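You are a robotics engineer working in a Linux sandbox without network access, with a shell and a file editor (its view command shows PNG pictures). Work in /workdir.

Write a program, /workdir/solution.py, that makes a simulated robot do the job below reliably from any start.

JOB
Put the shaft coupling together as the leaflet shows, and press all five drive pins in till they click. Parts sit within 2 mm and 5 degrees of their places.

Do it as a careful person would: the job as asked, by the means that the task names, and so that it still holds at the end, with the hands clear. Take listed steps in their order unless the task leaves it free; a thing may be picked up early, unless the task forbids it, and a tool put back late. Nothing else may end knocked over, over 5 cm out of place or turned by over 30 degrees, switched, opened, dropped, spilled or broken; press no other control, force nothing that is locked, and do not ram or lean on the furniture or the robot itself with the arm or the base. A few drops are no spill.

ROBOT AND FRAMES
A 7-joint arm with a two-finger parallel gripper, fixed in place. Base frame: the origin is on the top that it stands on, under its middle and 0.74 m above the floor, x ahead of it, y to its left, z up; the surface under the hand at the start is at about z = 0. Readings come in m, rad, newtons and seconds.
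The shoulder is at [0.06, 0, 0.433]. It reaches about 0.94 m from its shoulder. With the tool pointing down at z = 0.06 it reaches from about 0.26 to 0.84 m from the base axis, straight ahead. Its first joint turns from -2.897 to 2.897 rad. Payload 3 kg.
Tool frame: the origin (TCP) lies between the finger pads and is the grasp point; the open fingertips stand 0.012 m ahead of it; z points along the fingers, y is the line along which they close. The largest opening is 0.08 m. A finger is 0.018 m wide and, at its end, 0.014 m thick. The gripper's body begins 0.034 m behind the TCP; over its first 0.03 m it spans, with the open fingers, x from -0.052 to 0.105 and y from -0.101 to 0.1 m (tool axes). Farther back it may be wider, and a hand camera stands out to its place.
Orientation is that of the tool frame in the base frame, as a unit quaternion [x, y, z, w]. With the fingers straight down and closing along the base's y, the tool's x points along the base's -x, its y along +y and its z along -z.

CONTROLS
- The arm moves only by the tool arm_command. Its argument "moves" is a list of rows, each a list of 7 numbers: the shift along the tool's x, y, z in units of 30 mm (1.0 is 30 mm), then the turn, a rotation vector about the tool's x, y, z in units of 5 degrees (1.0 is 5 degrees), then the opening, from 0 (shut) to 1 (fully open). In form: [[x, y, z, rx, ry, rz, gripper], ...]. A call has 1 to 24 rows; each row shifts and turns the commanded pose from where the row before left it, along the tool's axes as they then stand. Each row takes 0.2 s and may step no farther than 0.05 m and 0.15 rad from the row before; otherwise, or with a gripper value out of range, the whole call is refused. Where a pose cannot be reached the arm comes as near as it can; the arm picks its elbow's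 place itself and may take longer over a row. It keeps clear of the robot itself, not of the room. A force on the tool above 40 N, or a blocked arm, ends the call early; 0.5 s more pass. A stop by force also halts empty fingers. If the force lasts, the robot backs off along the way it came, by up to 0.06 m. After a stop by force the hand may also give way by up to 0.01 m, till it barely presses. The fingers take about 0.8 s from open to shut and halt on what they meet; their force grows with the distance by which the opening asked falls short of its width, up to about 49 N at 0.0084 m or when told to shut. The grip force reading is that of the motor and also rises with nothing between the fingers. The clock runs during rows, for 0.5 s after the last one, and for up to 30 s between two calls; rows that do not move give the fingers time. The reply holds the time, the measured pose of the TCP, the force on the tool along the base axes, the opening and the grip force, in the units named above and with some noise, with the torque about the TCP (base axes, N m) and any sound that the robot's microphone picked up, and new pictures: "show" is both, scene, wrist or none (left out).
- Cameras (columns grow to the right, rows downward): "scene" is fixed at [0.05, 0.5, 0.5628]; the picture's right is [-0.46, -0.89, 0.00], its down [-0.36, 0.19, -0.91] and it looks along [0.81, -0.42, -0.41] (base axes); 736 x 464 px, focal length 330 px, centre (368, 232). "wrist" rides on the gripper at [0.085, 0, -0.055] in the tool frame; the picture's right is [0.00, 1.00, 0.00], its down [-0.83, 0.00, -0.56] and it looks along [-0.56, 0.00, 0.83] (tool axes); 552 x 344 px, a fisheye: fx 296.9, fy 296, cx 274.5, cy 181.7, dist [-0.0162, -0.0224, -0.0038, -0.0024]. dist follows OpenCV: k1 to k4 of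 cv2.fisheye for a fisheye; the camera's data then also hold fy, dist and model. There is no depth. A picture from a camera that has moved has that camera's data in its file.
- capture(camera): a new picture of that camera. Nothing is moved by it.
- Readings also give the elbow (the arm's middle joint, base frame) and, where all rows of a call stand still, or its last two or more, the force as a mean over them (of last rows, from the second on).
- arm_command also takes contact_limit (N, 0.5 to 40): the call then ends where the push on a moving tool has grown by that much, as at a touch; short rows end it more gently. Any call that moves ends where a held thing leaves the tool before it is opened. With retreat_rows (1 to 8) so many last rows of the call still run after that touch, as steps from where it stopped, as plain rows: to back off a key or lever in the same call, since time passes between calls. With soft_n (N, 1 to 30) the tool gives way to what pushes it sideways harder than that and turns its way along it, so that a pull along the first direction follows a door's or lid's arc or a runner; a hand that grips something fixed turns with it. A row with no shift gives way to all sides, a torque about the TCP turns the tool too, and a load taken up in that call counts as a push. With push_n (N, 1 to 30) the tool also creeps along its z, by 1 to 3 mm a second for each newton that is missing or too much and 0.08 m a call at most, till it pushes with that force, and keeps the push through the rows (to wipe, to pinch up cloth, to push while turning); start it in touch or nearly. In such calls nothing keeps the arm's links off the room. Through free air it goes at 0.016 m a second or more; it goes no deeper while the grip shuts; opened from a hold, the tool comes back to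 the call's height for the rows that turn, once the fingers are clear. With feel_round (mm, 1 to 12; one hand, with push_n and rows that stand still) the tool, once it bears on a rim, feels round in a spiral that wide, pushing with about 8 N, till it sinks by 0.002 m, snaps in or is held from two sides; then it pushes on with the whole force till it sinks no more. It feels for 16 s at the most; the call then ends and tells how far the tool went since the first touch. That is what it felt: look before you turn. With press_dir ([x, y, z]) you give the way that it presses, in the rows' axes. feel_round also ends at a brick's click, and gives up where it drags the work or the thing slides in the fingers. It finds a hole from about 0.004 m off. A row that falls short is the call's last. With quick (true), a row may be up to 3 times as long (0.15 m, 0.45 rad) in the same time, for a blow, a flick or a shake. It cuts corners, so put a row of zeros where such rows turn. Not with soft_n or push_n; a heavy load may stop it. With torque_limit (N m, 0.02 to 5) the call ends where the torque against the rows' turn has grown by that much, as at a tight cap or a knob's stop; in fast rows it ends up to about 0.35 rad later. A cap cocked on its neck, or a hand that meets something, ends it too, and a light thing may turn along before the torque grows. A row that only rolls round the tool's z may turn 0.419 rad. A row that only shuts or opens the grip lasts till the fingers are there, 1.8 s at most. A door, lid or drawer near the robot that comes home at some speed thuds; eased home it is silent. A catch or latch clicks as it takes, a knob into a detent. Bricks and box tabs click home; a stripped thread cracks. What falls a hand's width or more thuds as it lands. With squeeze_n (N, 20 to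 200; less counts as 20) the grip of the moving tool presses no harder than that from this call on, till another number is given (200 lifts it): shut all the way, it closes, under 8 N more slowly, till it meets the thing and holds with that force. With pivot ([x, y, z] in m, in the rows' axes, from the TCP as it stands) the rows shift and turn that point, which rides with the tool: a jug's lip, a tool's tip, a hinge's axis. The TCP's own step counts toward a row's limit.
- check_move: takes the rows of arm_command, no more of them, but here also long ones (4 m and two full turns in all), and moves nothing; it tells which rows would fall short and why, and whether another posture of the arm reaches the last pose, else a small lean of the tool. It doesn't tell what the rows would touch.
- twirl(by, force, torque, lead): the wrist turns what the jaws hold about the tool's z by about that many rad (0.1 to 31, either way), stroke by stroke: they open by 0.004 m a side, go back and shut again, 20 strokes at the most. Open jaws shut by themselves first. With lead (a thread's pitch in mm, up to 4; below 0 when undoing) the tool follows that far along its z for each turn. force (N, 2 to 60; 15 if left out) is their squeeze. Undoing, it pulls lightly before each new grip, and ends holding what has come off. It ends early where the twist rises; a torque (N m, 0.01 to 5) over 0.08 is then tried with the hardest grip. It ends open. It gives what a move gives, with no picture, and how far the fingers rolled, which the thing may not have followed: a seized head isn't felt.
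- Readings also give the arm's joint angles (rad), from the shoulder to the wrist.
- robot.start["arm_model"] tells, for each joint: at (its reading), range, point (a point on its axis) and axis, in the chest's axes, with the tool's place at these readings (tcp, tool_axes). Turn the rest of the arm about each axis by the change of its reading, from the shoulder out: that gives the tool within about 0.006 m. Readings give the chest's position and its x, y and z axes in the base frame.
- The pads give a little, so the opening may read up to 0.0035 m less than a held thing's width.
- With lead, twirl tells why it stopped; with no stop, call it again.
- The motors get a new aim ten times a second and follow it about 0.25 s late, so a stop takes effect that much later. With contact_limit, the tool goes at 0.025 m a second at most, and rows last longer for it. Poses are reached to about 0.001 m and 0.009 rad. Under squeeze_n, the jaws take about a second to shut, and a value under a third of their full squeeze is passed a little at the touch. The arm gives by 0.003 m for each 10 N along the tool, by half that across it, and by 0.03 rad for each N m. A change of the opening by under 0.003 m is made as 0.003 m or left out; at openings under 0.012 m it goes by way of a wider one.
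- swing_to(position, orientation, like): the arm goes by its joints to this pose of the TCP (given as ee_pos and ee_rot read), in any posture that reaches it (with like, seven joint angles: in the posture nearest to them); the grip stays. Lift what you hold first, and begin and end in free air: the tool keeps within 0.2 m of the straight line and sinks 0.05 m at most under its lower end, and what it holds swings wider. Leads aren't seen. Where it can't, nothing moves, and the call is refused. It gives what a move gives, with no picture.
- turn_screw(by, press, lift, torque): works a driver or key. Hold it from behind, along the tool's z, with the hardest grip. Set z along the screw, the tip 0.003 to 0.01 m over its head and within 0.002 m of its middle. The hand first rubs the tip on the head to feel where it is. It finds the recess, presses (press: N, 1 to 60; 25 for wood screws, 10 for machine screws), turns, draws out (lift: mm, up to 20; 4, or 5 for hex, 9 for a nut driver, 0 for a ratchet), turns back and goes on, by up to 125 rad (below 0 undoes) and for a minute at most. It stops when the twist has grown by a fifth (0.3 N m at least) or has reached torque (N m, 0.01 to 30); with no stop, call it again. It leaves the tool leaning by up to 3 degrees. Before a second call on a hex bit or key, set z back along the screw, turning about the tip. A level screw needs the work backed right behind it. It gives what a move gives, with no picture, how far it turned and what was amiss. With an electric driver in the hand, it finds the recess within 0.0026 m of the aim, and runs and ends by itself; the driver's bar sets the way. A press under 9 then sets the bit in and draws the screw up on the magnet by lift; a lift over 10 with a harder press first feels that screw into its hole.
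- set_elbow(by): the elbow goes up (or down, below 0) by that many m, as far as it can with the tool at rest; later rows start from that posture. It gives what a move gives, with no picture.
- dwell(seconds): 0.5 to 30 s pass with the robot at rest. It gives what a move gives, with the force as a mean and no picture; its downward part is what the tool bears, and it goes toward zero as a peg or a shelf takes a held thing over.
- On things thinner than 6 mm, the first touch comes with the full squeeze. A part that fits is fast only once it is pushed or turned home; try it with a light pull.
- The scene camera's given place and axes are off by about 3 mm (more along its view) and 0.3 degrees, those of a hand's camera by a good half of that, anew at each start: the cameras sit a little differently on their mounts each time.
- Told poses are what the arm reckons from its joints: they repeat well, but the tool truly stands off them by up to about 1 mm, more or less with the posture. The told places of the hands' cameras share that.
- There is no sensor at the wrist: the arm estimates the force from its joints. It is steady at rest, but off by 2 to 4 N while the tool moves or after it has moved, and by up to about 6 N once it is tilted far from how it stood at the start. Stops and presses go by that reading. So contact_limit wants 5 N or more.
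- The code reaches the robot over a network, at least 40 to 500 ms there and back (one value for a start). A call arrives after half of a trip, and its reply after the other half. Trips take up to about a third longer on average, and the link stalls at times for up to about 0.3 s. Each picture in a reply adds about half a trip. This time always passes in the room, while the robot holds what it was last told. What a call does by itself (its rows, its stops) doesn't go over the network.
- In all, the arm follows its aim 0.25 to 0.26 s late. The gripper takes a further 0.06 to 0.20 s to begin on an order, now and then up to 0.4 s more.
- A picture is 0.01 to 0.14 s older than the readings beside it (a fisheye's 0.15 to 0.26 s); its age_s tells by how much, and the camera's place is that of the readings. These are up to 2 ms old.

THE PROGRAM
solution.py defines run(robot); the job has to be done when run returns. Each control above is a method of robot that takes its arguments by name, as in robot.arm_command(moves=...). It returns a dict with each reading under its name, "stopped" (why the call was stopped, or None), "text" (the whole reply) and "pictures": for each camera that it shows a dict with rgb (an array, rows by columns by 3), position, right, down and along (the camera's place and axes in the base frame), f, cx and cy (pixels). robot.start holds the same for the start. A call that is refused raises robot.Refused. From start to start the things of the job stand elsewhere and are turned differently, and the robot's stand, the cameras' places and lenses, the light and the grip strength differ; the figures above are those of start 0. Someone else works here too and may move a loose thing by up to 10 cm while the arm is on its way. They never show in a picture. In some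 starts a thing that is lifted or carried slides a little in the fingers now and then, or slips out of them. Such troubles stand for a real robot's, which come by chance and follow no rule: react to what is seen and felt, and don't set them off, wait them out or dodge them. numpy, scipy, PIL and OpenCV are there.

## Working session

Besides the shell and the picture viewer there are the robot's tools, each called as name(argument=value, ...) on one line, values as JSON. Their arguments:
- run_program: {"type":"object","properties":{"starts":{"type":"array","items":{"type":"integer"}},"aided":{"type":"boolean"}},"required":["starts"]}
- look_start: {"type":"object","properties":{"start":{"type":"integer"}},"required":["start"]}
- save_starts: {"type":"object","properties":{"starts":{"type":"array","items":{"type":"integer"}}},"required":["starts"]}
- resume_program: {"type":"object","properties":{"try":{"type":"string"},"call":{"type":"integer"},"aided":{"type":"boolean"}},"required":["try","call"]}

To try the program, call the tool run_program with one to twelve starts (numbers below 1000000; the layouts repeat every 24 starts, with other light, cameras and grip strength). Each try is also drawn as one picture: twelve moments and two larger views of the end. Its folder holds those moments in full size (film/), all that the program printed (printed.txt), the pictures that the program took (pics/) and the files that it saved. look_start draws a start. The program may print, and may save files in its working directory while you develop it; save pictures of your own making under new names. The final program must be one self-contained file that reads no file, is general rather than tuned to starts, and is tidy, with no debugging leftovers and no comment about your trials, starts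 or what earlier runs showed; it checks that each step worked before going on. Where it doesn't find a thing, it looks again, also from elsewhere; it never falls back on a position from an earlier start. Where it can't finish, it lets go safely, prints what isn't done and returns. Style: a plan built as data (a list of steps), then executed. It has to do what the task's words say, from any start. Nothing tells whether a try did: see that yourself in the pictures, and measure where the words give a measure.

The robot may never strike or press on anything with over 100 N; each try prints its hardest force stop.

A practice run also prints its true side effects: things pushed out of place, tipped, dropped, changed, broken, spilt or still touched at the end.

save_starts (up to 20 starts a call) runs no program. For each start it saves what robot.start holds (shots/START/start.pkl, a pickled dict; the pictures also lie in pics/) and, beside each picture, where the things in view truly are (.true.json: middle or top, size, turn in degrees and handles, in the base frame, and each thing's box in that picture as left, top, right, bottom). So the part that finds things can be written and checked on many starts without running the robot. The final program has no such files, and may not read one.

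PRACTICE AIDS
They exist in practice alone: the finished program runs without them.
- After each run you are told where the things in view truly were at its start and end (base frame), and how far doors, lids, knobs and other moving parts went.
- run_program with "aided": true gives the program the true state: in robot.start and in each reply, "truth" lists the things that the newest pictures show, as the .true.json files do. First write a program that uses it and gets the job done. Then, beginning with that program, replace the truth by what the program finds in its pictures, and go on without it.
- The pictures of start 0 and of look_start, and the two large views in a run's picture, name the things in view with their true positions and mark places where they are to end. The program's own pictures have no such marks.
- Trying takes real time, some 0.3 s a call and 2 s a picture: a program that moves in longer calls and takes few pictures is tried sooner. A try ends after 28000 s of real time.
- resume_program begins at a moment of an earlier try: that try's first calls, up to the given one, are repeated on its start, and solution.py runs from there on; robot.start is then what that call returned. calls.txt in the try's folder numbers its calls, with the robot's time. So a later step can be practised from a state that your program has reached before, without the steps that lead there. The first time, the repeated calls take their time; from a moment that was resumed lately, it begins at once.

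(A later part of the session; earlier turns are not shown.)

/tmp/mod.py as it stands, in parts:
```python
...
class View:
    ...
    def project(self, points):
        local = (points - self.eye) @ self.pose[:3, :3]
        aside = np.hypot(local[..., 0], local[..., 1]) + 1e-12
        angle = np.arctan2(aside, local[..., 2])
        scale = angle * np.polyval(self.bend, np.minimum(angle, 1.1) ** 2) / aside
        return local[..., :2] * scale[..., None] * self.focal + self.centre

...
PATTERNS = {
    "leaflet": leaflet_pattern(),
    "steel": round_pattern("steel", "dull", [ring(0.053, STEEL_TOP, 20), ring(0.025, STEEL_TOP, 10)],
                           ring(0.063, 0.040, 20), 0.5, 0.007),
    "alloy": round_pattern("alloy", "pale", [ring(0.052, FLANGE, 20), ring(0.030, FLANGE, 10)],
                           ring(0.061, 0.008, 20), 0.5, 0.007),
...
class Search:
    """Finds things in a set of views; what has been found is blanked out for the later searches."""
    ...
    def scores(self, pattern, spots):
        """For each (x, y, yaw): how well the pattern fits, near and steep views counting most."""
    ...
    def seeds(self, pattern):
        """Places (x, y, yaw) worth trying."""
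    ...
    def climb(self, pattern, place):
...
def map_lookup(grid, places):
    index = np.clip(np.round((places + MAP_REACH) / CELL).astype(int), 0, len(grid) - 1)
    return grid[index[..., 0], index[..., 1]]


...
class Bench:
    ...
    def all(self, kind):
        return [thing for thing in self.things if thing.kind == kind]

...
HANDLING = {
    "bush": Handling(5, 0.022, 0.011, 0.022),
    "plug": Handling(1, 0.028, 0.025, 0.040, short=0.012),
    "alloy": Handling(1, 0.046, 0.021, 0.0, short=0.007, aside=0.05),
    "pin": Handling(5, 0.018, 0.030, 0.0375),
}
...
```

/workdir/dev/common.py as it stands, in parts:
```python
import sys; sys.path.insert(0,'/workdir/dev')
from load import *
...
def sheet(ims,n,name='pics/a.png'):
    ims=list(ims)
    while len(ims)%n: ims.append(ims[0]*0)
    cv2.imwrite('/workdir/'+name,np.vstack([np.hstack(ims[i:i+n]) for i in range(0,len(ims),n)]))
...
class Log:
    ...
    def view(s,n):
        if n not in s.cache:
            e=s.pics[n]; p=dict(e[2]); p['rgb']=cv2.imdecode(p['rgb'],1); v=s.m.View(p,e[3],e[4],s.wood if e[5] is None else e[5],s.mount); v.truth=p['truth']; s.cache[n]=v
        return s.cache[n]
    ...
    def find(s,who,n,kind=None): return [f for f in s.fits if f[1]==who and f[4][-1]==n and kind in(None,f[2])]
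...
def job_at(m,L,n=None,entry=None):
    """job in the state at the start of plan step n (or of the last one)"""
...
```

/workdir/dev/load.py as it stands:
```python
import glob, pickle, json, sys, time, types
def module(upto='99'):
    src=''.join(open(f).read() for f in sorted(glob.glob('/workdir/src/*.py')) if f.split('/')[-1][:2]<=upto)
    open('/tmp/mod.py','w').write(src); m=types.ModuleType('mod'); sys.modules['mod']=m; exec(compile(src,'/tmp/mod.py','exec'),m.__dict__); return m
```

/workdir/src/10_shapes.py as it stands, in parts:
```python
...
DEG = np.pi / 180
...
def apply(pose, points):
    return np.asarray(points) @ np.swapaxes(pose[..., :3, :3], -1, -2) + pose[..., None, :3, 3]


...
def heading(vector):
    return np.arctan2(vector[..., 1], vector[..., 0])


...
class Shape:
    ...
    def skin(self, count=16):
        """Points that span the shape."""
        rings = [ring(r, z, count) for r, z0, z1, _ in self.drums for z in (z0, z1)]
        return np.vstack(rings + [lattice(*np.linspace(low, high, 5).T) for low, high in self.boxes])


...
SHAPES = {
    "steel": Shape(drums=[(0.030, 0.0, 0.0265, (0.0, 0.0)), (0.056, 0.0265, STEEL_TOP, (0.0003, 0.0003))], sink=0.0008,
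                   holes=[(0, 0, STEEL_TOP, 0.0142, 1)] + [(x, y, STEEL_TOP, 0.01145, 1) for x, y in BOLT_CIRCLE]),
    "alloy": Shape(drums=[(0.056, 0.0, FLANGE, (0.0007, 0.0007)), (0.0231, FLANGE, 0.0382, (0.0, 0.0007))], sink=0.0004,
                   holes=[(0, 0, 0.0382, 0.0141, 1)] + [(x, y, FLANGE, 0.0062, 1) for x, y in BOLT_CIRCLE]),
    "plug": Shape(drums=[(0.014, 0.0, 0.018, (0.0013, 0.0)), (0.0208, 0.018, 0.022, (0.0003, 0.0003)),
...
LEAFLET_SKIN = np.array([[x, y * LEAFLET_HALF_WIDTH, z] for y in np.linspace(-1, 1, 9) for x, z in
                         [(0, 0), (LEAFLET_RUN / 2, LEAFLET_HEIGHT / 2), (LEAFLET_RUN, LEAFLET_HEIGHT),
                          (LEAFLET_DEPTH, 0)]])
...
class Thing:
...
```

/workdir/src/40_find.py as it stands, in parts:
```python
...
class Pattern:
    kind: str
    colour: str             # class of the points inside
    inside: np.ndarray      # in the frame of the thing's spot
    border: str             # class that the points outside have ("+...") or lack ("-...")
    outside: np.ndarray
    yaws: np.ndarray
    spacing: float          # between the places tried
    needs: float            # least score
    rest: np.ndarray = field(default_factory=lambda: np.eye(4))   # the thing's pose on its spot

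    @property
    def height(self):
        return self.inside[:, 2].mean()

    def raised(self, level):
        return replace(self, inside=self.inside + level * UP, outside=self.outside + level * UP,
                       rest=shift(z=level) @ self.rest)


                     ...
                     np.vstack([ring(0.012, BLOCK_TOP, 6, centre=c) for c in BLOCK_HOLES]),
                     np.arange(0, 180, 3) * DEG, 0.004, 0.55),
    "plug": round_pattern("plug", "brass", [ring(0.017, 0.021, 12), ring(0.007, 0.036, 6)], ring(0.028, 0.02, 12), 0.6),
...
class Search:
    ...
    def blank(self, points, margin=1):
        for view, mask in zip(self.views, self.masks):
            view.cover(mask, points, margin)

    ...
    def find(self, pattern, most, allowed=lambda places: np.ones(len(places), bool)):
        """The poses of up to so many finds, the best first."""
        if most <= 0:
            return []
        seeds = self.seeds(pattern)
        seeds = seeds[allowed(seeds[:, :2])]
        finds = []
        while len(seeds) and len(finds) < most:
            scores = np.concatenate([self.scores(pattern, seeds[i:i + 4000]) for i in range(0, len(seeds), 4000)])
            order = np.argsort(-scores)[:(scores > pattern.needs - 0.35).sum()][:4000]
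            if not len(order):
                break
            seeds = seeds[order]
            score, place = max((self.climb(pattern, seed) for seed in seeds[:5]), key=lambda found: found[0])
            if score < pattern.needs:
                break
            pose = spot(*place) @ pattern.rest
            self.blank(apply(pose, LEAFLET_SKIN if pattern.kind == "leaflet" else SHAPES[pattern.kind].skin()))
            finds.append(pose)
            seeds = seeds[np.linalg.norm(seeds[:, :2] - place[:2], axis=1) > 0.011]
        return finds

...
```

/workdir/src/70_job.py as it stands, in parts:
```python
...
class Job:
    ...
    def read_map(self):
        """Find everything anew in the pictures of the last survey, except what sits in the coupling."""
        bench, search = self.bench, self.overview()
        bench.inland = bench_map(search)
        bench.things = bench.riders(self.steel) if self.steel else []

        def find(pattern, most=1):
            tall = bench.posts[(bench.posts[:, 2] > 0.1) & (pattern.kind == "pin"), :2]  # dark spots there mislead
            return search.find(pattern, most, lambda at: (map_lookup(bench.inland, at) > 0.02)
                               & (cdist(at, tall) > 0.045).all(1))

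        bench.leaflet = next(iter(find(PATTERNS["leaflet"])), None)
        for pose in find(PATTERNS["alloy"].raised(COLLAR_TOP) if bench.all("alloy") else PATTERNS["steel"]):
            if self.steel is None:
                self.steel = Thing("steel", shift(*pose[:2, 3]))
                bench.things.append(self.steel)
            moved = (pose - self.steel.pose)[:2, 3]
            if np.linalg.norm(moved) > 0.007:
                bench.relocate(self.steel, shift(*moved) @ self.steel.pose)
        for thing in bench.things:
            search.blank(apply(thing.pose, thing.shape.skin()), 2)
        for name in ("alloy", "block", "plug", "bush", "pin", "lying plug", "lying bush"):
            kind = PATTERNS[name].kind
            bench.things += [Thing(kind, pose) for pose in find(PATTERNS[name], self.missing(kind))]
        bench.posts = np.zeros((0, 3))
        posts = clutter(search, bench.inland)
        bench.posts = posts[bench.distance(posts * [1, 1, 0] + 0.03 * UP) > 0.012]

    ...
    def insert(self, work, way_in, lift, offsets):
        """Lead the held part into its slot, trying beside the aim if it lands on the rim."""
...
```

run_program(starts=[40,43,58,62], aided=true)

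```text
start 40: the program ran to its end; ended at 698 s after 314 calls; force stops 0; side effects: none; picture: runs/036_start40/film.png
truly, at the start (base frame, m): steel coupling half middle [0.434, 0.06, 0.023], turned -49.0 degrees; centring plug middle [0.646, 0.05, 0.02], turned 140.0 degrees; alloy coupling half middle [0.266, -0.112, 0.019], turned 138.0 degrees; buffer bush middle [0.458, -0.072, 0.01], turned 45.0 degrees; buffer bush middle [0.791, 0.156, 0.01], turned 60.0 degrees; buffer bush middle [0.554, 0.093, 0.01], turned -151.0 degrees; buffer bush middle [0.574, 0.329, 0.01], turned -134.0 degrees; buffer bush middle [0.692, 0.267, 0.01], turned 67.0 degrees; drive pin middle [0.516, -0.176, 0.008], turned -7.0 degrees; drive pin middle [0.506, 0.139, 0.008], turned 124.0 degrees; drive pin middle [0.373, -0.072, 0.008], turned -6.0 degrees; drive pin middle [0.535, -0.111, 0.008], turned -92.0 degrees; drive pin middle [0.332, 0.019, 0.008], turned 0.0 degrees
truly, at the end (base frame, m): steel coupling half middle [0.426, 0.021, 0.023], turned -48.0 degrees; centring plug middle [0.426, 0.021, 0.048], turned 132.0 degrees; alloy coupling half middle [0.426, 0.021, 0.069], turned -49.0 degrees; buffer bush middle [0.462, 0.037, 0.04], turned 67.0 degrees; buffer bush middle [0.406, -0.014, 0.04], turned 155.0 degrees; buffer bush middle [0.453, -0.009, 0.04], turned -158.0 degrees; buffer bush middle [0.387, 0.029, 0.04], turned -111.0 degrees; buffer bush middle [0.422, 0.061, 0.04], turned 60.0 degrees; drive pin middle [0.516, -0.176, 0.008], turned -7.0 degrees; drive pin middle [0.506, 0.139, 0.008], turned 124.0 degrees; drive pin middle [0.373, -0.072, 0.008], turned -6.0 degrees; drive pin middle [0.535, -0.111, 0.008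], turned -92.0 degrees; drive pin middle [0.332, 0.019, 0.008], turned 0.0 degrees; pin block middle [0.383, -0.241, 0.013], turned -138.0 degrees; shaft coupling leaflet middle [0.677, -0.212, 0.133], turned -136.0 degrees
put bush 1 into a pocket: the arm was stopped: the held thing left the tool; the commanded pose is now the measured one
put bush 1 into a pocket: tucked on purpose
arry_out
    return _carry0(job, step)
  File "solution.py", line 1996, in carry_out
    step.action(job, *step.arguments)
    ~~~~~~~~~~~^^^^^^^^^^^^^^^^^^^^^^
  File "solution.py", line 2153, in _seat
    if kind in _TUCK and kind not in _TUCKED: _tuck(self, kind)
                                              ~~~~~^^^^^^^^^^^^
  File "solution.py", line 2140, in _tuck
    plan = _tuck_plan(self, kind, rng)
  File "solution.py", line 2129, in _tuck_plan
    _, t, g, p = min(picks, key=lambda x: x[0])
                 ~~~^^^^^^^^^^^^^^^^^^^^^^^^^^^
ValueError: min() iterable argument is empty

start 43: the program ran to its end; ended at 1522 s after 747 calls; force stops 1, the hardest at 40 N; side effects: none; picture: runs/036_start43/film.png
truly, at the start (base frame, m): steel coupling half middle [0.725, 0.28, 0.023], turned 47.0 degrees; centring plug middle [0.406, 0.105, 0.02], turned -139.0 degrees; alloy coupling half middle [0.291, -0.133, 0.019], turned -25.0 degrees; buffer bush middle [0.602, 0.258, 0.01], turned 95.0 degrees; buffer bush middle [0.626, 0.456, 0.01], turned -9.0 degrees; buffer bush middle [0.669, 0.186, 0.01], turned 172.0 degrees; buffer bush middle [0.582, 0.048, 0.01], turned 98.0 degrees; buffer bush middle [0.846, 0.249, 0.01], turned 16.0 degrees; drive pin middle [0.814, 0.147, 0.008], turned 136.0 degrees; drive pin middle [0.619, -0.011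, 0.008], turned -98.0 degrees; drive pin middle [0.552, -0.133, 0.008], turned -152.0 degrees; drive pin middle [0.631, 0.114, 0.008], turned 4.0 degrees; drive pin middle [0.465, 0.012, 0.008], turned 123.0 degrees; pin block middle [0.488, -0.12, 0.013], turned -135.0 degrees; shaft coupling leaflet middle [0.802, -0.079, 0.133], turned -134.0 degrees; rust guard aerosol can middle [0.439, -0.509, 0.095], turned -155.0 degrees
truly, at the end (base frame, m): steel coupling half middle [0.711, 0.355, 0.023], turned 49.0 degrees; centring plug middle [0.711, 0.355, 0.048], turned -150.0 degrees; alloy coupling half middle [0.711, 0.355, 0.069], turned 49.0 degrees; drive pin middle [0.737, 0.385, 0.052], turned -112.0 degrees; drive pin middle [0.748, 0.339, 0.052], turned -22.0 degrees; drive pin middle [0.672, 0.347, 0.052], turned -170.0 degrees; drive pin middle [0.707, 0.315, 0.052], turned -71.0 degrees; drive pin middle [0.691, 0.39, 0.052], turned 127.0 degrees
put bush 1 into a pocket: tucked on purpose
put the plug into the bore: the arm was stopped: stopped in row 2: the held thing left the tool; the commanded pose is now the measured one
put the plug into the bore: the arm was stopped: the held thing left the tool; the commanded pose is now the measured one
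set pin 1 into its hole: tucked on purpose
The coupling is assembled and all five pins have clicked.

start 58: the program ran to its end; ended at 1929 s after 879 calls; force stops 0; side effects: none; picture: runs/036_start58/film.png
truly, at the start (base frame, m): steel coupling half middle [0.254, 0.378, 0.023], turned -98.0 degrees; centring plug middle [0.095, 0.382, 0.02], turned -109.0 degrees; alloy coupling half middle [0.243, 0.077, 0.019], turned -9.0 degrees; buffer bush middle [0.393, 0.715, 0.01], turned -163.0 degrees; buffer bush middle [0.318, 0.612, 0.01], turned -132.0 degrees; buffer bush middle [0.283, 0.727, 0.01], turned 85.0 degrees; buffer bush middle [0.163, 0.655, 0.01], turned -84.0 degrees; buffer bush middle [0.054, 0.597, 0.01], turned 144.0 degrees; drive pin middle [0.395, 0.556, 0.008], turned -74.0 degrees; drive pin middle [0.456, 0.326, 0.008], turned -29.0 degrees; drive pin middle [0.473, 0.184, 0.008], turned -102.0 degrees; drive pin middle [0.414, 0.377, 0.008], turned 167.0 degrees; drive pin middle [0.437, 0.077, 0.008], turned -10.0 degrees; pin block middle [0.38, 0.21, 0.013], turned -90.0 degrees; shaft coupling leaflet middle [0.579, 0.45, 0.133], turned -90.0 degrees
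truly, at the end (base frame, m): steel coupling half middle [0.209, 0.321, 0.023], turned -101.0 degrees; centring plug middle [0.209, 0.321, 0.048], turned -132.0 degrees; alloy coupling half middle [0.209, 0.321, 0.069], turned -101.0 degrees; drive pin middle [0.238, 0.348, 0.052], turned 115.0 degrees; drive pin middle [0.169, 0.316, 0.052], turned -18.0 degrees; drive pin middle [0.201, 0.282, 0.052], turned 81.0 degrees; drive pin middle [0.192, 0.357, 0.052], turned 56.0 degrees; drive pin middle [0.244, 0.302, 0.052], turned 1.0 degrees; pin block middle [0.38, 0.21, 0.013], turned -90.0 degrees; shaft coupling leaflet middle [0.579, 0.45, 0.133], turned -90.0 degrees
put bush 1 into a pocket: tucked on purpose
put bush 4 into a pocket: the bush isn't where it was
set pin 1 into its hole: tucked on purpose
set pin 1 into its hole: the arm was stopped: the held thing left the tool; the commanded pose is now the measured one
set pin 1 into its hole: the arm was stopped: stopped in row 4: the held thing left the tool; the commanded pose is now the measured one
The coupling is assembled and all five pins have clicked.

start 62: the program ran to its end; ended at 1345 s after 672 calls; force stops 0; side effects: none; picture: runs/036_start62/film.png
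truly, at the start (base frame, m): steel coupling half middle [0.39, 0.175, 0.023], turned -17.0 degrees; centring plug middle [0.597, 0.041, 0.02], turned 139.0 degrees; alloy coupling half middle [0.311, -0.125, 0.019], turned -47.0 degrees; buffer bush middle [0.738, 0.273, 0.01], turned -54.0 degrees; buffer bush middle [0.524, 0.01, 0.01], turned 157.0 degrees; buffer bush middle [0.719, 0.131, 0.01], turned 68.0 degrees; buffer bush middle [0.834, 0.319, 0.01], turned 90.0 degrees; buffer bush middle [0.557, 0.252, 0.01], turned -116.0 degrees; drive pin middle [0.565, 0.12, 0.008], turned -45.0 degrees; drive pin middle [0.69, -0.007, 0.008], turned -26.0 degrees; drive pin middle [0.45, -0.043, 0.008], turned -61.0 degrees; drive pin middle [0.431, -0.3, 0.008], turned -78.0 degrees; drive pin middle [0.29, -0.002, 0.008], turned -153.0 degrees
truly, at the end (base frame, m): steel coupling half middle [0.401, 0.182, 0.023], turned -9.0 degrees; centring plug middle [0.401, 0.182, 0.048], turned 168.0 degrees; alloy coupling half middle [0.401, 0.182, 0.069], turned -9.0 degrees; drive pin middle [0.44, 0.176, 0.052], turned -10.0 degrees; drive pin middle [0.407, 0.143, 0.052], turned -70.0 degrees; drive pin middle [0.373, 0.211, 0.052], turned 122.0 degrees; drive pin middle [0.419, 0.218, 0.052], turned 45.0 degrees; drive pin middle [0.365, 0.164, 0.052], turned 24.0 degrees
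put bush 1 into a pocket: tucked on purpose
set pin 1 into its hole: tucked on purpose
The coupling is assembled and all five pins have clicked.
```

```bash
cd /workdir && for s in 40 43 58 62; do echo "== $s"; grep -E "FAULT|SHOVE|uncover|low views|SETBACK|DRAG|STOP|END" runs/036_start$s/trace.txt | cut -c1-210; done; grep -h "snap" runs/0[23]*/trace.txt | sed 's/.*at \[//; s/\].*//' | awk '{print $3}' | sort -n | awk '{a[NR]=$1} END{print NR,a[1],a[int(NR*.05)],a[int(NR/2)],a[int(NR*.95)],a[NR]}'; grep -h "push True" runs/0[23]*/trace.txt | wc -l
```

```text
== 40
[99]     swing_to STOP the held thing left the tool [] F [0.0, 0.0, 1.5] at [578.5 359.4  62.7]
[210]     arm_command STOP stopped in row 16: TOUCH [] F [1.4, 0.6, 2.0] at [445.3 125.8  18. ]
[214] FAULT tucked bush az 80
[542]   low views [50, 51, 52, 53, 54, 55, 56, 57]
[542] SHOVE off bush at [440.32 100.96  10.05] cost 0.3 tilt 40 step [ -6.95 -39.39   0.  ] 6s
[582]   uncover True [425.46  19.88   0.11]
[698] END cpu 202 real 1103
== 43
[104]     arm_command STOP stopped in row 15: TOUCH [] F [2.4, 2.2, -2.7] at [735.2 217.   16.8]
[108] FAULT tucked bush az 280
[406]   low views [39, 40, 41, 42, 43]
[406] SHOVE off bush at [730.89 240.52  10.05] cost 0.1 tilt 10 step [-6.95 39.39  0.  ] 5s
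[442]   uncover True [717.49 320.21  -0.27]
[489]     arm_command STOP stopped in row 2: the held thing left the tool [] F [3.5, 0.4, -2.5] at [406.6 105.7  54. ]
[489] !! SETBACK in pick the arm was stopped: stopped in row 2: the held thing left the tool; the commanded pose is now the measured one
[637]     swing_to STOP the held thing left the tool [] F [0.9, 0.3, -1.6] at [598.1 219.  103.5]
[637] !! SETBACK in seat the arm was stopped: the held thing left the tool; the commanded pose is now the measured one
[734]     arm_command STOP stopped in row 4: TOUCH [] F [1.7, 0.2, -4.4] at [505.9 464.1  32.5]
[865] FAULT tucked pin az 280
[1246]     arm_command STOP stopped in row 4: the force on the tool passed its limit at 40 N (the readings are from after the stop) ['heard: snap'] F [1.9, 0.1, -2.4] at [698.2 353.7  84.7]
[1379]   low views [120, 121, 122, 123, 124]
[1379] SHOVE off pin at [725.76 280.96   7.8 ] cost 0.3 tilt 30 step [-8.08 39.18  0.  ] 5s
[1413]   uncover True [710.48 354.97  -0.58]
[1522] END cpu 372 real 2686
== 58
[120] FAULT tucked bush az 60
[258]     arm_command STOP stopped in row 7: TOUCH [] F [2.8, -0.8, 2.3] at [280.4 404.3  67.5]
[320] DRAG bush at [391.37 712.26  11.02] cost 1.4 tilt 15 opening 0.034
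[420] !! SETBACK in pick the bush isn't where it was
[588]     arm_command STOP stopped in row 6: TOUCH [] F [-0.1, -0.6, 0.3] at [288.6 358.4  67.5]
[643]   low views [54, 55, 56, 57, 58, 59, 60]
[643] SHOVE off bush at [274.9  413.36  10.05] cost 0.0 tilt 10 step [-20.58 -34.3    0.  ] 4s
[678]   uncover True [234.89 344.65  -0.02]
[917] FAULT tucked pin az 40
[1077]     swing_to STOP the held thing left the tool [] F [-0.8, -2.1, 0.6] at [ 84.6 449.5  85.6]
[1077] !! SETBACK in seat the arm was stopped: the held thing left the tool; the commanded pose is now the measured one
[1217]     arm_command STOP stopped in row 4: the held thing left the tool [] F [0.8, -2.2, -0.1] at [ 79.5 416.   68.1]
[1217] !! SETBACK in pick the arm was stopped: stopped in row 4: the held thing left the tool; the commanded pose is now the measured one
[1592]     arm_command STOP stopped in row 6: TOUCH [] F [-1.1, -2.7, -1.1] at [214.8 387.7  99.4]
[1597]     arm_command STOP stopped in row 5: TOUCH [] F [-2.2, -1.7, -1.2] at [215.6 387.8  99.7]
[1602]     arm_command STOP stopped in row 6: TOUCH [] F [-2.2, -0.2, 0.6] at [214.5 388.1  99.6]
[1782]   low views [146, 147, 148, 149, 150, 151]
[1782] SHOVE off pin at [265.17 372.35   7.8 ] cost 0.1 tilt 40 step [-29.74 -26.75   0.  ] 5s
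[1819]   uncover True [209.43 322.44  -0.31]
[1929] END cpu 443 real 3331
== 62
[114]     arm_command STOP stopped in row 16: TOUCH [] F [0.6, 2.8, 0.8] at [401.9 108.8  17.2]
[118] FAULT tucked bush az 280
[307]     arm_command STOP stopped in row 6: TOUCH [] F [0.1, 1.5, 1.3] at [428.5 167.5  66.8]
[348]     arm_command STOP stopped in row 6: TOUCH [] F [2.6, 1.5, 1.3] at [365.3 210.   69.2]
[353]     arm_command STOP stopped in row 4: TOUCH [] F [1.2, 0.1, 1.9] at [364.4 211.4  70.4]
[492]   low views [39, 40, 41, 42, 43, 44, 45, 46]
[492] SHOVE off bush at [396.89 133.4   10.05] cost 1.0 tilt 40 step [-6.95 39.39  0.  ] 5s
[528]   uncover True [383.17 212.92   0.18]
[678] FAULT tucked pin az 120
[1190]   low views [93, 94, 95, 96, 97, 98, 99, 100]
[1190] SHOVE off pin at [364.73 247.49   7.8 ] cost 0.4 tilt 40 step [ 18.9  -35.25   0.  ] 4s
[1228]   uncover True [401.12 181.5   -0.08]
[1345] END cpu 269 real 2364
105 84.3 84.7 85.5 87.2 88.4
106
```

```bash
cd /workdir && cat dev/tr.sh; awk -F'[][]' '$2>=120 && $2<=440' runs/036_start58/trace.txt | grep -v vias | cut -c1-250 | tail -42; echo; awk -F'[][]' '$2>=1555 && $2<=1640' runs/036_start58/trace.txt | grep -v vias | cut -c1-220
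```

```text
#!/bin/bash
# dev/tr.sh TRY FROM_TIME TO_TIME : condensed trace
awk -v a=$2 -v b=$3 '{t=substr($1,2)+0} t>=a && t<=b' /workdir/runs/$1*/trace.txt | grep -v -E "\] map |fit_level (steel|alloy|block)|vias|STEP" | sed -E 's/ q \[.*//; s/ +/ /g; s/stopped in //; s/the force on the tool changed.*/TOUCH/; s/; the commanded.*//; s/TRUE-ERR/E/; s/\[ /[/g' | cut -c1-${W:-150}
[258]     arm_command STOP stopped in row 7: TOUCH [] F [2.8, -0.8, 2.3] at [280.4 404.3  67.5]
[262]   insert True way 8.0 off [0.86 0.07 0.07] F [3.6, 0.4, 1.3]
[268]   fit_seated bush v26 sup 0.95 d [ 0.33 -0.02  0.56] r [-0.13  1.04  0.  ] TRUE-ERR [0.32 0.49 0.11] 
[268] STEP 5 put bush 3 into a pocket
[268] PLAN w22 bush at [282.84 726.29  10.05] -> steel4 cost 1.7 (0.0,0.9) tilts 15,15 q [ 1.28  1.05 -0.    1.46 -0.03  0.37 -3.06] [ 1.18  0.38  0.    2.48 -0.04  0.54 -0.04] 5.7s
[277]   fit_level bush v27 sup 0.84 d [-1.16  1.62  0.03] r [-0.  0.  0.] TRUE-ERR [0.55 0.4  0.08] 
[277]   fit_level bush v27 sup 0.85 d [0.7  1.12 0.03] r [-0.  0.  0.] TRUE-ERR [0.55 0.41 0.08] 
[287]   pick True 0.0206
[294]   measure_grip bush v28 sup 0.98 d [-0.43 -0.25 -0.88] r [ 0.   -0.01  0.  ] TRUE-ERR [0.37 1.27 0.62] 
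[294]   measure_grip bush v28 sup 0.98 d [-0.55 -0.24 -0.82] r [ 0.  -0.1  0. ] TRUE-ERR [0.39 1.37 0.53] 
[294]   fit_level steel v28 sup 0.89 d [0.38 0.17 0.24] r [ 0.   -0.   -0.16] TRUE-ERR [ 0.62  0.88 -0.26] yaw -0.1 
[302]   insert True way 8.7 off [-0.28  0.24 -0.46] F [-0.4, -1.1, -0.5]
[307]   fit_seated bush v29 sup 1.00 d [-0.1  -0.12  0.7 ] r [ 0.33 -0.05  0.  ] TRUE-ERR [0.11 0.88 0.49] 
[307] STEP 6 put bush 4 into a pocket
[320]   fit_level bush v30 sup 0.12 d [ 4.84 -3.29 -0.04] r [0. 0. 0.] TRUE-ERR [-8.79 -8.71  0.01] 
[320]   fit_level bush v30 sup 0.12 d [ 4.84 -3.29 -0.04] r [0. 0. 0.] TRUE-ERR [-8.79 -8.71  0.01] 
[320]   ANY REST bush v30 sup 0.65 [391.37 712.26  11.02] [-0.94  0.34  0.  ]
[320] DRAG bush at [391.37 712.26  11.02] cost 1.4 tilt 15 opening 0.034
[353]   drawn to [359.37 674.16  10.82]
[353] PLAN w22 bush at [394.34 716.65  10.05] -> steel1 cost 2.1 (0.5,0.9) tilts 15,15 q [ 1.14  1.14 -0.    1.26 -0.04  0.48 -3.01] [ 1.01  0.42  0.    2.4  -0.04  0.59 -0.04] 4.7s
[361]   fit_level bush v31 sup 0.57 d [-3.04 -3.37  0.06] r [-0. -0.  0.] TRUE-ERR [3.35 4.17 0.11] 
[361]   fit_level bush v31 sup 0.00 d [0. 0. 0.] r [0. 0. 0.] TRUE-ERR [32.34 39.65  0.05] 
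[361]   ANY REST bush v31 sup 1.00 [361.61 677.01  10.08] [-0.  0.  1.]
[361]   fit_level bush v31 sup 0.04 d [-0.25  0.45 -0.01] r [0.   0.   0.01] TRUE-ERR [-2.88 -2.4   0.81] 
[361]   pick False 0.0312
[377]   fit_level bush v32 sup 0.05 d [ 0.22 -0.07 -0.  ] r [0. 0. 0.] TRUE-ERR [-2.41 -2.92  0.82] 
[377]   fit_level bush v32 sup 0.05 d [ 0.22 -0.07 -0.  ] r [0. 0. 0.] TRUE-ERR [-2.41 -2.92  0.82] 
[377]   fit_level bush v32 sup 0.05 d [ 0.61 -0.57 -0.  ] r [ 0.    0.   -0.66] TRUE-ERR [-2.02 -3.42  0.81] 
[377]   ANY REST bush v32 sup 0.70 [360.34 675.74  11.  ] [-0.78  0.63 -0.  ]
[377]   drawn to [360.34 675.74  11.  ]
[377] PLAN w22 bush at [360.34 675.74  11.  ] -> bench cost 1.0 (0.8,0.0) tilts -0,-0 q [ 1.16  1.14 -0.    1.21  0.    0.79 -1.3 ] [ 1.32  0.87  0.    1.77  0.    0.51 -1.3 ] 4.8s
[393]   fit_level bush v33 sup 0.50 d [-0.11  2.02  0.01] r [ 0.    0.   -0.06] TRUE-ERR [-1.78  0.76  1.01] 
[393]   fit_level bush v33 sup 0.50 d [-0.11  2.02  0.01] r [ 0.    0.   -0.06] TRUE-ERR [-1.78  0.76  1.01] 
[393]   fit_level bush v33 sup 0.53 d [ 0.9   2.82 -0.01] r [-0.  -0.   1.2] TRUE-ERR [-0.77  1.56  0.99] 
[393]   ANY REST bush v33 sup 0.53 [361.27 678.59  10.98] [ 0.8  -0.61 -0.  ]
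[393]   fit_level bush v33 sup 1.00 d [-0.12  0.52  0.03] r [-0. -0.  0.] TRUE-ERR [-0.51  0.53  0.11] 
[403]   pick True 0.0212
[413] PLAN w22 bush at [361.49 677.53  10.11] -> steel1 cost 1.2 (0.0,0.9) tilts 0,0 q [ 1.15  1.12 -0.    1.22  0.    0.8  -1.29] [ 1.    0.36 -0.    2.61  0.    0.17 -1.3 ] 4.1s
[420]   fit_level bush v34 sup 0.32 d [-3.83 -0.49  0.17] r [-0. -0.  0.] TRUE-ERR [22.   -0.21  0.22] 
[420]   fit_level bush v34 sup 0.00 d [0. 0. 0.] r [ 0. -0. -0.] TRUE-ERR [134.49  60.53   0.11] 
[420]   ANY REST bush v34 sup 0.48 [245.41 617.91  11.03] [-0.07  1.    0.  ]
[420] !! SETBACK in pick the bush isn't where it was

[1559] PLAN w18 pin at [204.94 540.92   7.8 ] -> alloy3 cost 1.2 (0.1,0.5) tilts 45,-39 q [ 1.13  1.14 -0.01  1.25  0.42  1.46  0.39] [ 1.2   0.52  0.09  2.07 -0.26  1.23 -3.28] 0.6s
[1566]   fit_level pin v136 sup 0.96 d [ 0.68 -1.16 -0.02] r [-0.    0.    2.54] TRUE-ERR [ 0.33  0.5  -0.21] 
[1566]   fit_level pin v136 sup 0.96 d [-1.61  2.57 -0.02] r [-0.    0.    4.83] TRUE-ERR [ 0.33  0.49 -0.21] 
[1566]   fit_level pin v136 sup 0.48 d [ 1.52 -0.33 -0.1 ] r [-0.   -0.   -6.34] TRUE-ERR [ 1.17  1.33 -0.3 ] 
[1575]   pick True 0.0168
[1584]   measure_grip pin v137 sup 0.89 d [0.4  1.07 0.17] r [-0.    0.65  0.  ] TRUE-ERR [0.71 0.63 0.51] 
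[1584]   measure_grip pin v137 sup 0.89 d [0.46 1.07 0.11] r [-0.    1.37  0.  ] TRUE-ERR [0.71 0.71 0.52] 
[1584]   fit_level alloy v137 sup 0.95 d [-0.33  0.35  0.27] r [-0.   -0.    0.01] TRUE-ERR [0.72 0.89 0.32] yaw 0.1 
[1592]     arm_command STOP stopped in row 6: TOUCH [] F [-1.1, -2.7, -1.1] at [214.8 387.7  99.4]
[1597]     arm_command STOP stopped in row 5: TOUCH [] F [-2.2, -1.7, -1.2] at [215.6 387.8  99.7]
[1602]     arm_command STOP stopped in row 6: TOUCH [] F [-2.2, -0.2, 0.6] at [214.5 388.1  99.6]
[1607]   insert True way 10.0 off [-0.51  0.41  0.26] F [2.6, -2.8, 0.6]
[1614]   fit_seated pin v138 sup 0.88 d [-0.83 -0.14 -0.78] r [-0.55 -1.71  0.  ] TRUE-ERR [ 0.02  0.02 -0.05] 
[1614] STEP 15 press pin 3 till it clicks
[1624]   fit_level alloy v139 sup 0.91 d [-0.23  0.1  -0.57] r [-0.    0.    0.06] TRUE-ERR [ 0.49  0.99 -0.25] yaw -0.8 
```

```bash
cd /workdir && export OMP_NUM_THREADS=1; cat > /tmp/t37.py <<'EOF'
import sys; sys.path.insert(0,'/workdir/dev')
from common import *
m=module('70'); globals().update({k:v for k,v in m.__dict__.items() if not k.startswith('__')})
blank0=Search.blank
for run in sys.argv[1:]:
    L=Log(m,run)
    groups=[]; cur=[]
    for e in L.L:
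        if e[0]=='pic':
            if abs(e[3][2,3]-0.33)<0.01: cur.append(e[1])
            elif cur: groups.append(cur); cur=[]
    for g in groups[:2 if run[:3]=='036' else 1]:
        V=[L.view(n) for n in g]; out=[]
        inland=[e for e in L.L if e[0]=='map'][0][4].astype(float)
        for margin in (1,2,3):
            Search.blank=lambda s,p,mg=None: blank0(s,p,margin if mg is None else mg)
            S=Search(V); ok=lambda at: map_lookup(inland,at)>.02
            st=S.find(PATTERNS['steel'],1,ok); S.find(PATTERNS['plug'],1,ok)
            a=S.find(PATTERNS['bush'],7,ok); b=S.find(PATTERNS['lying bush'],2,ok)
            c=np.array([Thing('bush',p).middle for p in a+b]); d=cdist(c,c)+np.eye(len(c))
            out.append(f'{len(a)}+{len(b)} d{d.min()*1000:.0f}')
        print(run,len(g),out,flush=True)
EOF
(python /tmp/t37.py 036_start58 036_start40 021_start43 021_start48 021_start51 021_start52 021_start54 021_start55 021_start58 021_start61 021_start62 021_start63 & python /tmp/t37.py 036_start43 036_start62 021_start69 021_start71 013_start25 013_start29 013_start32 013_start33 013_start35 013_start42 013_start44 013_start46; wait)
```

```text
036_start43 7 ['5+0 d98', '5+0 d98', '5+0 d98']
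036_start58 7 ['7+2 d22', '7+2 d34', '7+2 d34']
036_start58 7 ['6+0 d17', '5+1 d26', '5+0 d96']
036_start43 12 ['6+1 d77', '6+0 d77', '6+0 d78']
036_start40 7 ['5+0 d132', '5+0 d132', '5+0 d132']
036_start62 7 ['5+0 d104', '5+0 d104', '5+0 d104']
036_start40 7 ['5+1 d147', '5+1 d147', '5+1 d147']
021_start43 7 ['5+0 d98', '5+0 d98', '5+2 d55']
036_start62 12 ['7+0 d52', '7+0 d52', '6+0 d52']
021_start48 7 ['5+0 d101', '5+0 d101', '5+0 d101']
021_start69 7 ['5+0 d76', '5+0 d76', '5+0 d77']
021_start51 7 ['7+1 d20', '7+1 d20', '7+0 d56']
021_start71 7 ['7+2 d43', '7+2 d43', '7+2 d43']
021_start52 7 ['7+1 d52', '7+1 d52', '7+1 d52']
013_start25 7 ['5+0 d84', '5+0 d84', '5+0 d84']
021_start54 7 ['5+0 d150', '5+0 d150', '5+0 d150']
013_start29 7 ['7+2 d34', '7+2 d34', '7+2 d35']
021_start55 7 ['5+0 d76', '5+0 d76', '5+0 d76']
013_start32 7 ['6+0 d49', '6+0 d49', '6+0 d49']
021_start58 7 ['7+2 d23', '7+2 d33', '7+2 d34']
013_start33 7 ['5+0 d103', '5+0 d103', '5+0 d103']
021_start61 7 ['5+0 d128', '5+0 d128', '5+0 d128']
021_start62 7 ['5+0 d102', '5+0 d102', '5+0 d102']
013_start35 7 ['7+2 d44', '7+2 d44', '7+2 d44']
021_start63 7 ['7+0 d54', '7+0 d54', '7+0 d54']
013_start42 7 ['7+1 d49', '7+1 d49', '7+1 d49']
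013_start44 7 ['7+2 d42', '7+2 d42', '7+2 d42']
013_start46 7 ['5+0 d81', '5+0 d81', '5+0 d81']
```

```bash
cd /workdir && export OMP_NUM_THREADS=1; cat > /tmp/ed5.py <<'EOF'
p='/workdir/src/40_find.py'; s=open(p).read()
s=s.replace('''            self.blank(apply(pose, LEAFLET_SKIN if pattern.kind == "leaflet" else SHAPES[pattern.kind].skin()))
''','''            skin = LEAFLET_SKIN if pattern.kind == "leaflet" else SHAPES[pattern.kind].skin()
            self.blank(apply(pose, skin), 3 if pattern.kind == "bush" else 1)   # a bush's fringe could pass for another
''')
open(p,'w').write(s)
EOF
python /tmp/ed5.py; cat > /tmp/t38.py <<'EOF'
import sys; sys.path.insert(0,'/workdir/dev')
from common import *
m=module('70'); globals().update({k:v for k,v in m.__dict__.items() if not k.startswith('__')})
for run in sys.argv[1:]:
    L=Log(m,run); g=range(1,8); old=[e for e in L.L if e[0]=='map'][0][1]
    j=job_at(m,L,1); j.steel=None; j.bench.things=[]; j.wood=L.wood; j.mount_error=L.mount
    j.shots=[(dict(L.pics[n][2],rgb=cv2.imdecode(L.pics[n][2]['rgb'],1)),L.pics[n][3],L.pics[n][4]) for n in g]
    HANDLING['pin'].count=6; HANDLING['bush'].count=6
    j.read_map()
    d=cdist([Thing(k,p).middle for k,p in old],[t.middle for t in j.bench.things])
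    print(run,'lost',[(old[i][0],old[i][1][:2,3]) for i in np.flatnonzero(d.min(1)>.01)],'extra',[(j.bench.things[i].kind,j.bench.things[i].middle) for i in np.flatnonzero(d.min(0)>.01)],len(old),len(j.bench.things),flush=True)
EOF
(python /tmp/t38.py 036_start58 036_start40 021_start43 021_start48 021_start51 021_start52 021_start54 021_start55 021_start58 021_start61 021_start62 021_start63 025_start41 & python /tmp/t38.py 036_start43 036_start62 021_start69 021_start71 013_start25 013_start29 013_start32 013_start33 013_start35 013_start42 013_start44 013_start46 029_start86; wait)
```

```text
036_start58 lost [] extra [] 14 14
036_start43 lost [] extra [] 14 14
036_start40 lost [] extra [] 14 14
036_start62 lost [] extra [] 14 14
021_start43 lost [] extra [] 14 14
021_start69 lost [] extra [] 14 14
021_start48 lost [] extra [] 14 14
021_start71 lost [] extra [] 14 14
021_start51 lost [] extra [] 14 14
013_start25 lost [] extra [] 14 14
021_start52 lost [] extra [] 14 14
013_start29 lost [] extra [] 14 14
021_start54 lost [] extra [] 14 14
013_start32 lost [] extra [] 14 14
013_start33 lost [] extra [] 14 14
021_start55 lost [('block', array([ 0.49, -0.12]))] extra [('block', array([ 0.45, -0.15,  0.01]))] 14 14
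013_start35 lost [] extra [] 14 14
021_start58 lost [] extra [] 14 14
013_start42 lost [] extra [] 14 14
021_start61 lost [] extra [] 14 14
013_start44 lost [] extra [] 14 14
021_start62 lost [] extra [] 14 14
013_start46 lost [] extra [] 14 14
021_start63 lost [] extra [] 14 14
029_start86 lost [] extra [] 14 14
025_start41 lost [] extra [] 14 14
```

```bash
cd /workdir && export OMP_NUM_THREADS=1; cat > /tmp/t39.py <<'EOF'
import sys; sys.path.insert(0,'/workdir/dev')
from common import *
m=module('70'); globals().update({k:v for k,v in m.__dict__.items() if not k.startswith('__')})
L=Log(m,'021_start55')
for e in L.L:
    if e[0]=='map': print([(p[:2,3],heading(p[:3,0])/DEG) for k,p in e[1] if k=='block'])
print([ (x['centre'],x['yaw']) for x in json.load(open('shots/7/pics/000_scene.true.json')) if 'block' in x['name']] if isinstance(json.load(open('shots/7/pics/000_scene.true.json')),list) else json.load(open('shots/7/pics/000_scene.true.json')).keys())
V=[L.view(n) for n in range(1,8)]; S=Search(V); S.find(PATTERNS['leaflet'],1); S.find(PATTERNS['steel'],1); S.find(PATTERNS['alloy'],1)
pat=PATTERNS['block']; seeds=S.seeds(pat); sc=np.concatenate([S.scores(pat,seeds[i:i+4000]) for i in range(0,len(seeds),4000)]); o=np.argsort(-sc)[:12]
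for i in o: print(seeds[i]*[1000,1000,1/DEG],round(sc[i],2),'->',(lambda r:(round(r[0],2),r[1]*[1000,1000,1/DEG]))(S.climb(pat,seeds[i])))
ims=[]
for v in V:
    c=v.project(np.array([[.48,-.13,.02]]))[0]
    if 0<c[0]<552 and 0<c[1]<344:
        for im in (v.rgb[...,::-1].copy(),cv2.cvtColor((v.classes['bore']*255).astype(np.uint8),cv2.COLOR_GRAY2BGR)):
            ims.append(cv2.getRectSubPix(cv2.resize(im,None,fx=1.5,fy=1.5),(390,390),tuple((c*1.5).tolist())))
sheet(ims,4)
EOF
python /tmp/t39.py
```

```text
[(array([ 0.49, -0.12]), np.float64(45.021418982995534))]
[(array([ 0.45, -0.15]), np.float64(45.25702779594654))]
[(array([ 0.49, -0.12]), np.float64(45.0))]
[(array([ 0.49, -0.12]), np.float64(45.0))]
dict_keys(['time_s', 'things'])
[ 450.58 -154.65   45.  ] 0.73 -> (np.float64(0.74), array([ 450.1 , -154.17,   45.28]))
[522.06 -80.44  45.  ] 0.6 -> (np.float64(0.71), array([523.58, -80.44,  45.54]))
[ 450.2  -152.17   45.  ] 0.59 -> (np.float64(0.74), array([ 450.2 , -154.17,   45.26]))
[ 414.76 -191.47   45.  ] 0.54 -> (np.float64(0.57), array([ 413.76, -190.99,   45.28]))
[526.33 -79.58  45.  ] 0.53 -> (np.float64(0.71), array([523.33, -80.58,  45.54]))
[ 450.58 -154.65   48.  ] 0.52 -> (np.float64(0.74), array([ 450.1 , -154.17,   45.32]))
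[ 486.07 -120.96   45.  ] 0.52 -> (np.float64(0.89), array([ 487.07, -117.44,   45.26]))
[522.06 -80.44  48.  ] 0.5 -> (np.float64(0.71), array([523.58, -80.44,  45.58]))
[ 490.71 -116.21   45.  ] 0.5 -> (np.float64(0.89), array([ 486.71, -117.21,   45.26]))
[ 450.58 -154.65   42.  ] 0.5 -> (np.float64(0.74), array([ 450.58, -154.65,   45.75]))
[ 486.26 -114.04   45.  ] 0.5 -> (np.float64(0.89), array([ 486.78, -117.04,   45.28]))
[ 483.69 -118.52   45.  ] 0.49 -> (np.float64(0.89), array([ 486.69, -117.04,   45.26]))
```

View /workdir/pics/a.png

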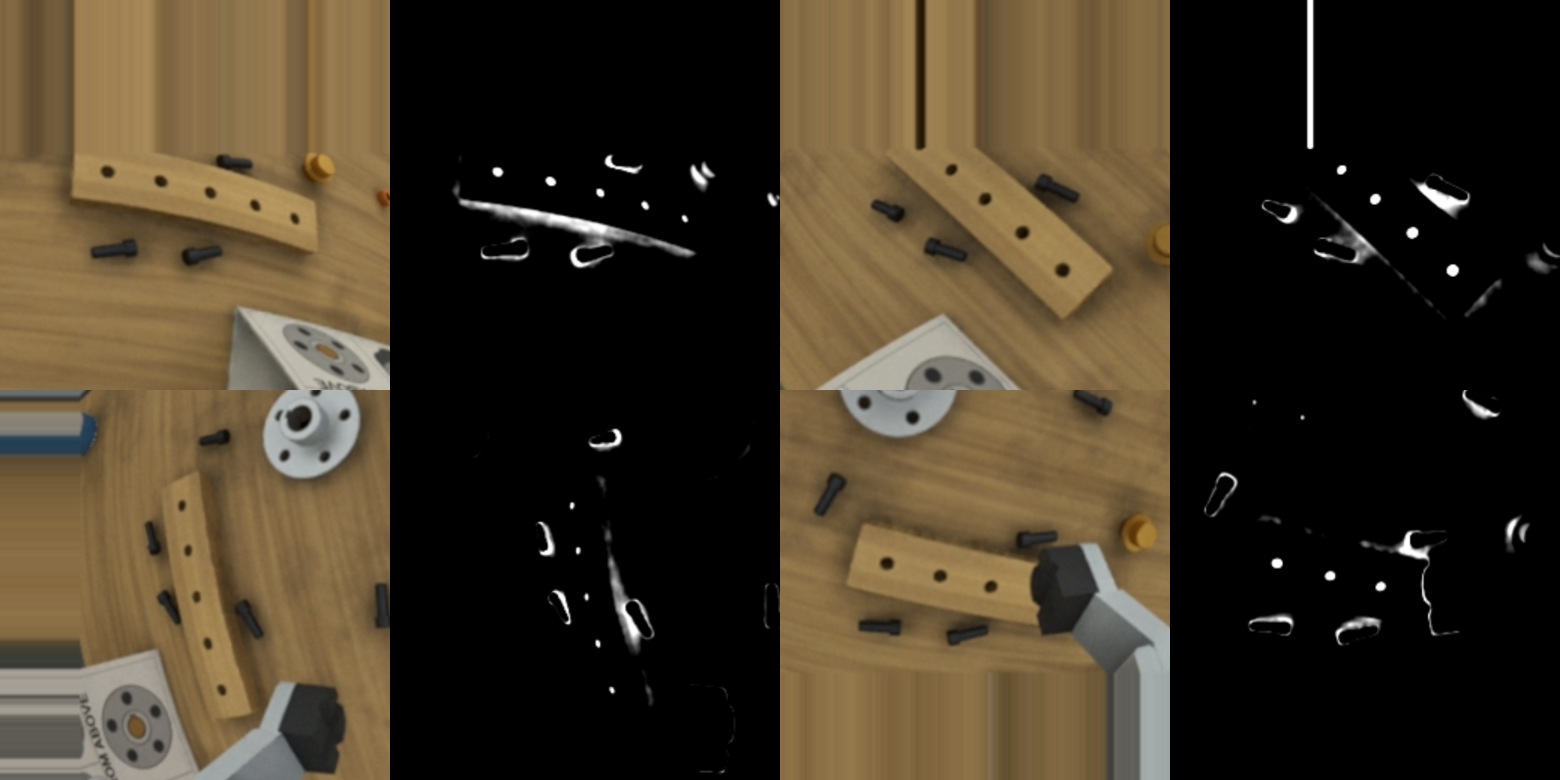

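```bash
cd /workdir && export OMP_NUM_THREADS=1; cat > /tmp/ed6.py <<'EOF'
p='/workdir/src/40_find.py'; s=open(p).read()
s=s.replace('''   # the thing's pose on its spot
''','''   # the thing's pose on its spot
    tries: int = 5          # how many of the best places are refined
''')
s=s.replace("np.arange(0, 180, 3) * DEG, 0.004, 0.55),","np.arange(0, 180, 3) * DEG, 0.004, 0.55, tries=30),")
s=s.replace('''            score, place = max((self.climb(pattern, seed) for seed in seeds[:5]), key=lambda found: found[0])
''','''            score, place = max((self.climb(pattern, seed) for seed in seeds[:pattern.tries]), key=lambda pair: pair[0])
''')
open(p,'w').write(s)
EOF
python /tmp/ed6.py; python /tmp/t38.py 021_start55 021_start43; cat > /tmp/t40.py <<'EOF'
import sys; sys.path.insert(0,'/workdir/dev')
from common import *
m=module('70'); globals().update({k:v for k,v in m.__dict__.items() if not k.startswith('__')})
# consistency of the fixed things (block, leaflet) over all logged maps of a run
for f in sorted(glob.glob('/workdir/runs/0[23]*/log.pkl')):
    L=pickle.load(open(f,'rb')); M=[e for e in L if e[0]=='map']
    if not M: continue
    B=[next((p[:2,3] for k,p in e[1] if k=='block'),np.full(2,np.nan)) for e in M]; F=[np.full(2,np.nan) if e[2] is None else e[2][:2,3] for e in M]
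    out=[]
    for name,A in (('block',np.array(B)),('leaflet',np.array(F))):
        d=np.linalg.norm(A-np.nanmedian(A,0),axis=1)
        if not (d<0.012).all(): out.append((name,np.round(d*1000)[~(d<0.012)].tolist(),len(d)))
    if out: print(f.split('/')[-2],out)
EOF
python /tmp/t40.py
```

```text
021_start55 lost [] extra [] 14 14
021_start43 lost [] extra [] 14 14
021_start55 [('block', [52.0], 4)]
025_start33 [('block', [13.0, 13.0, 13.0, 13.0, 14.0, 13.0, 13.0, 14.0, 14.0, 13.0, 13.0, 52.0, 52.0, 52.0, 52.0, 52.0, 52.0, 52.0, 52.0, 52.0], 26)]
```

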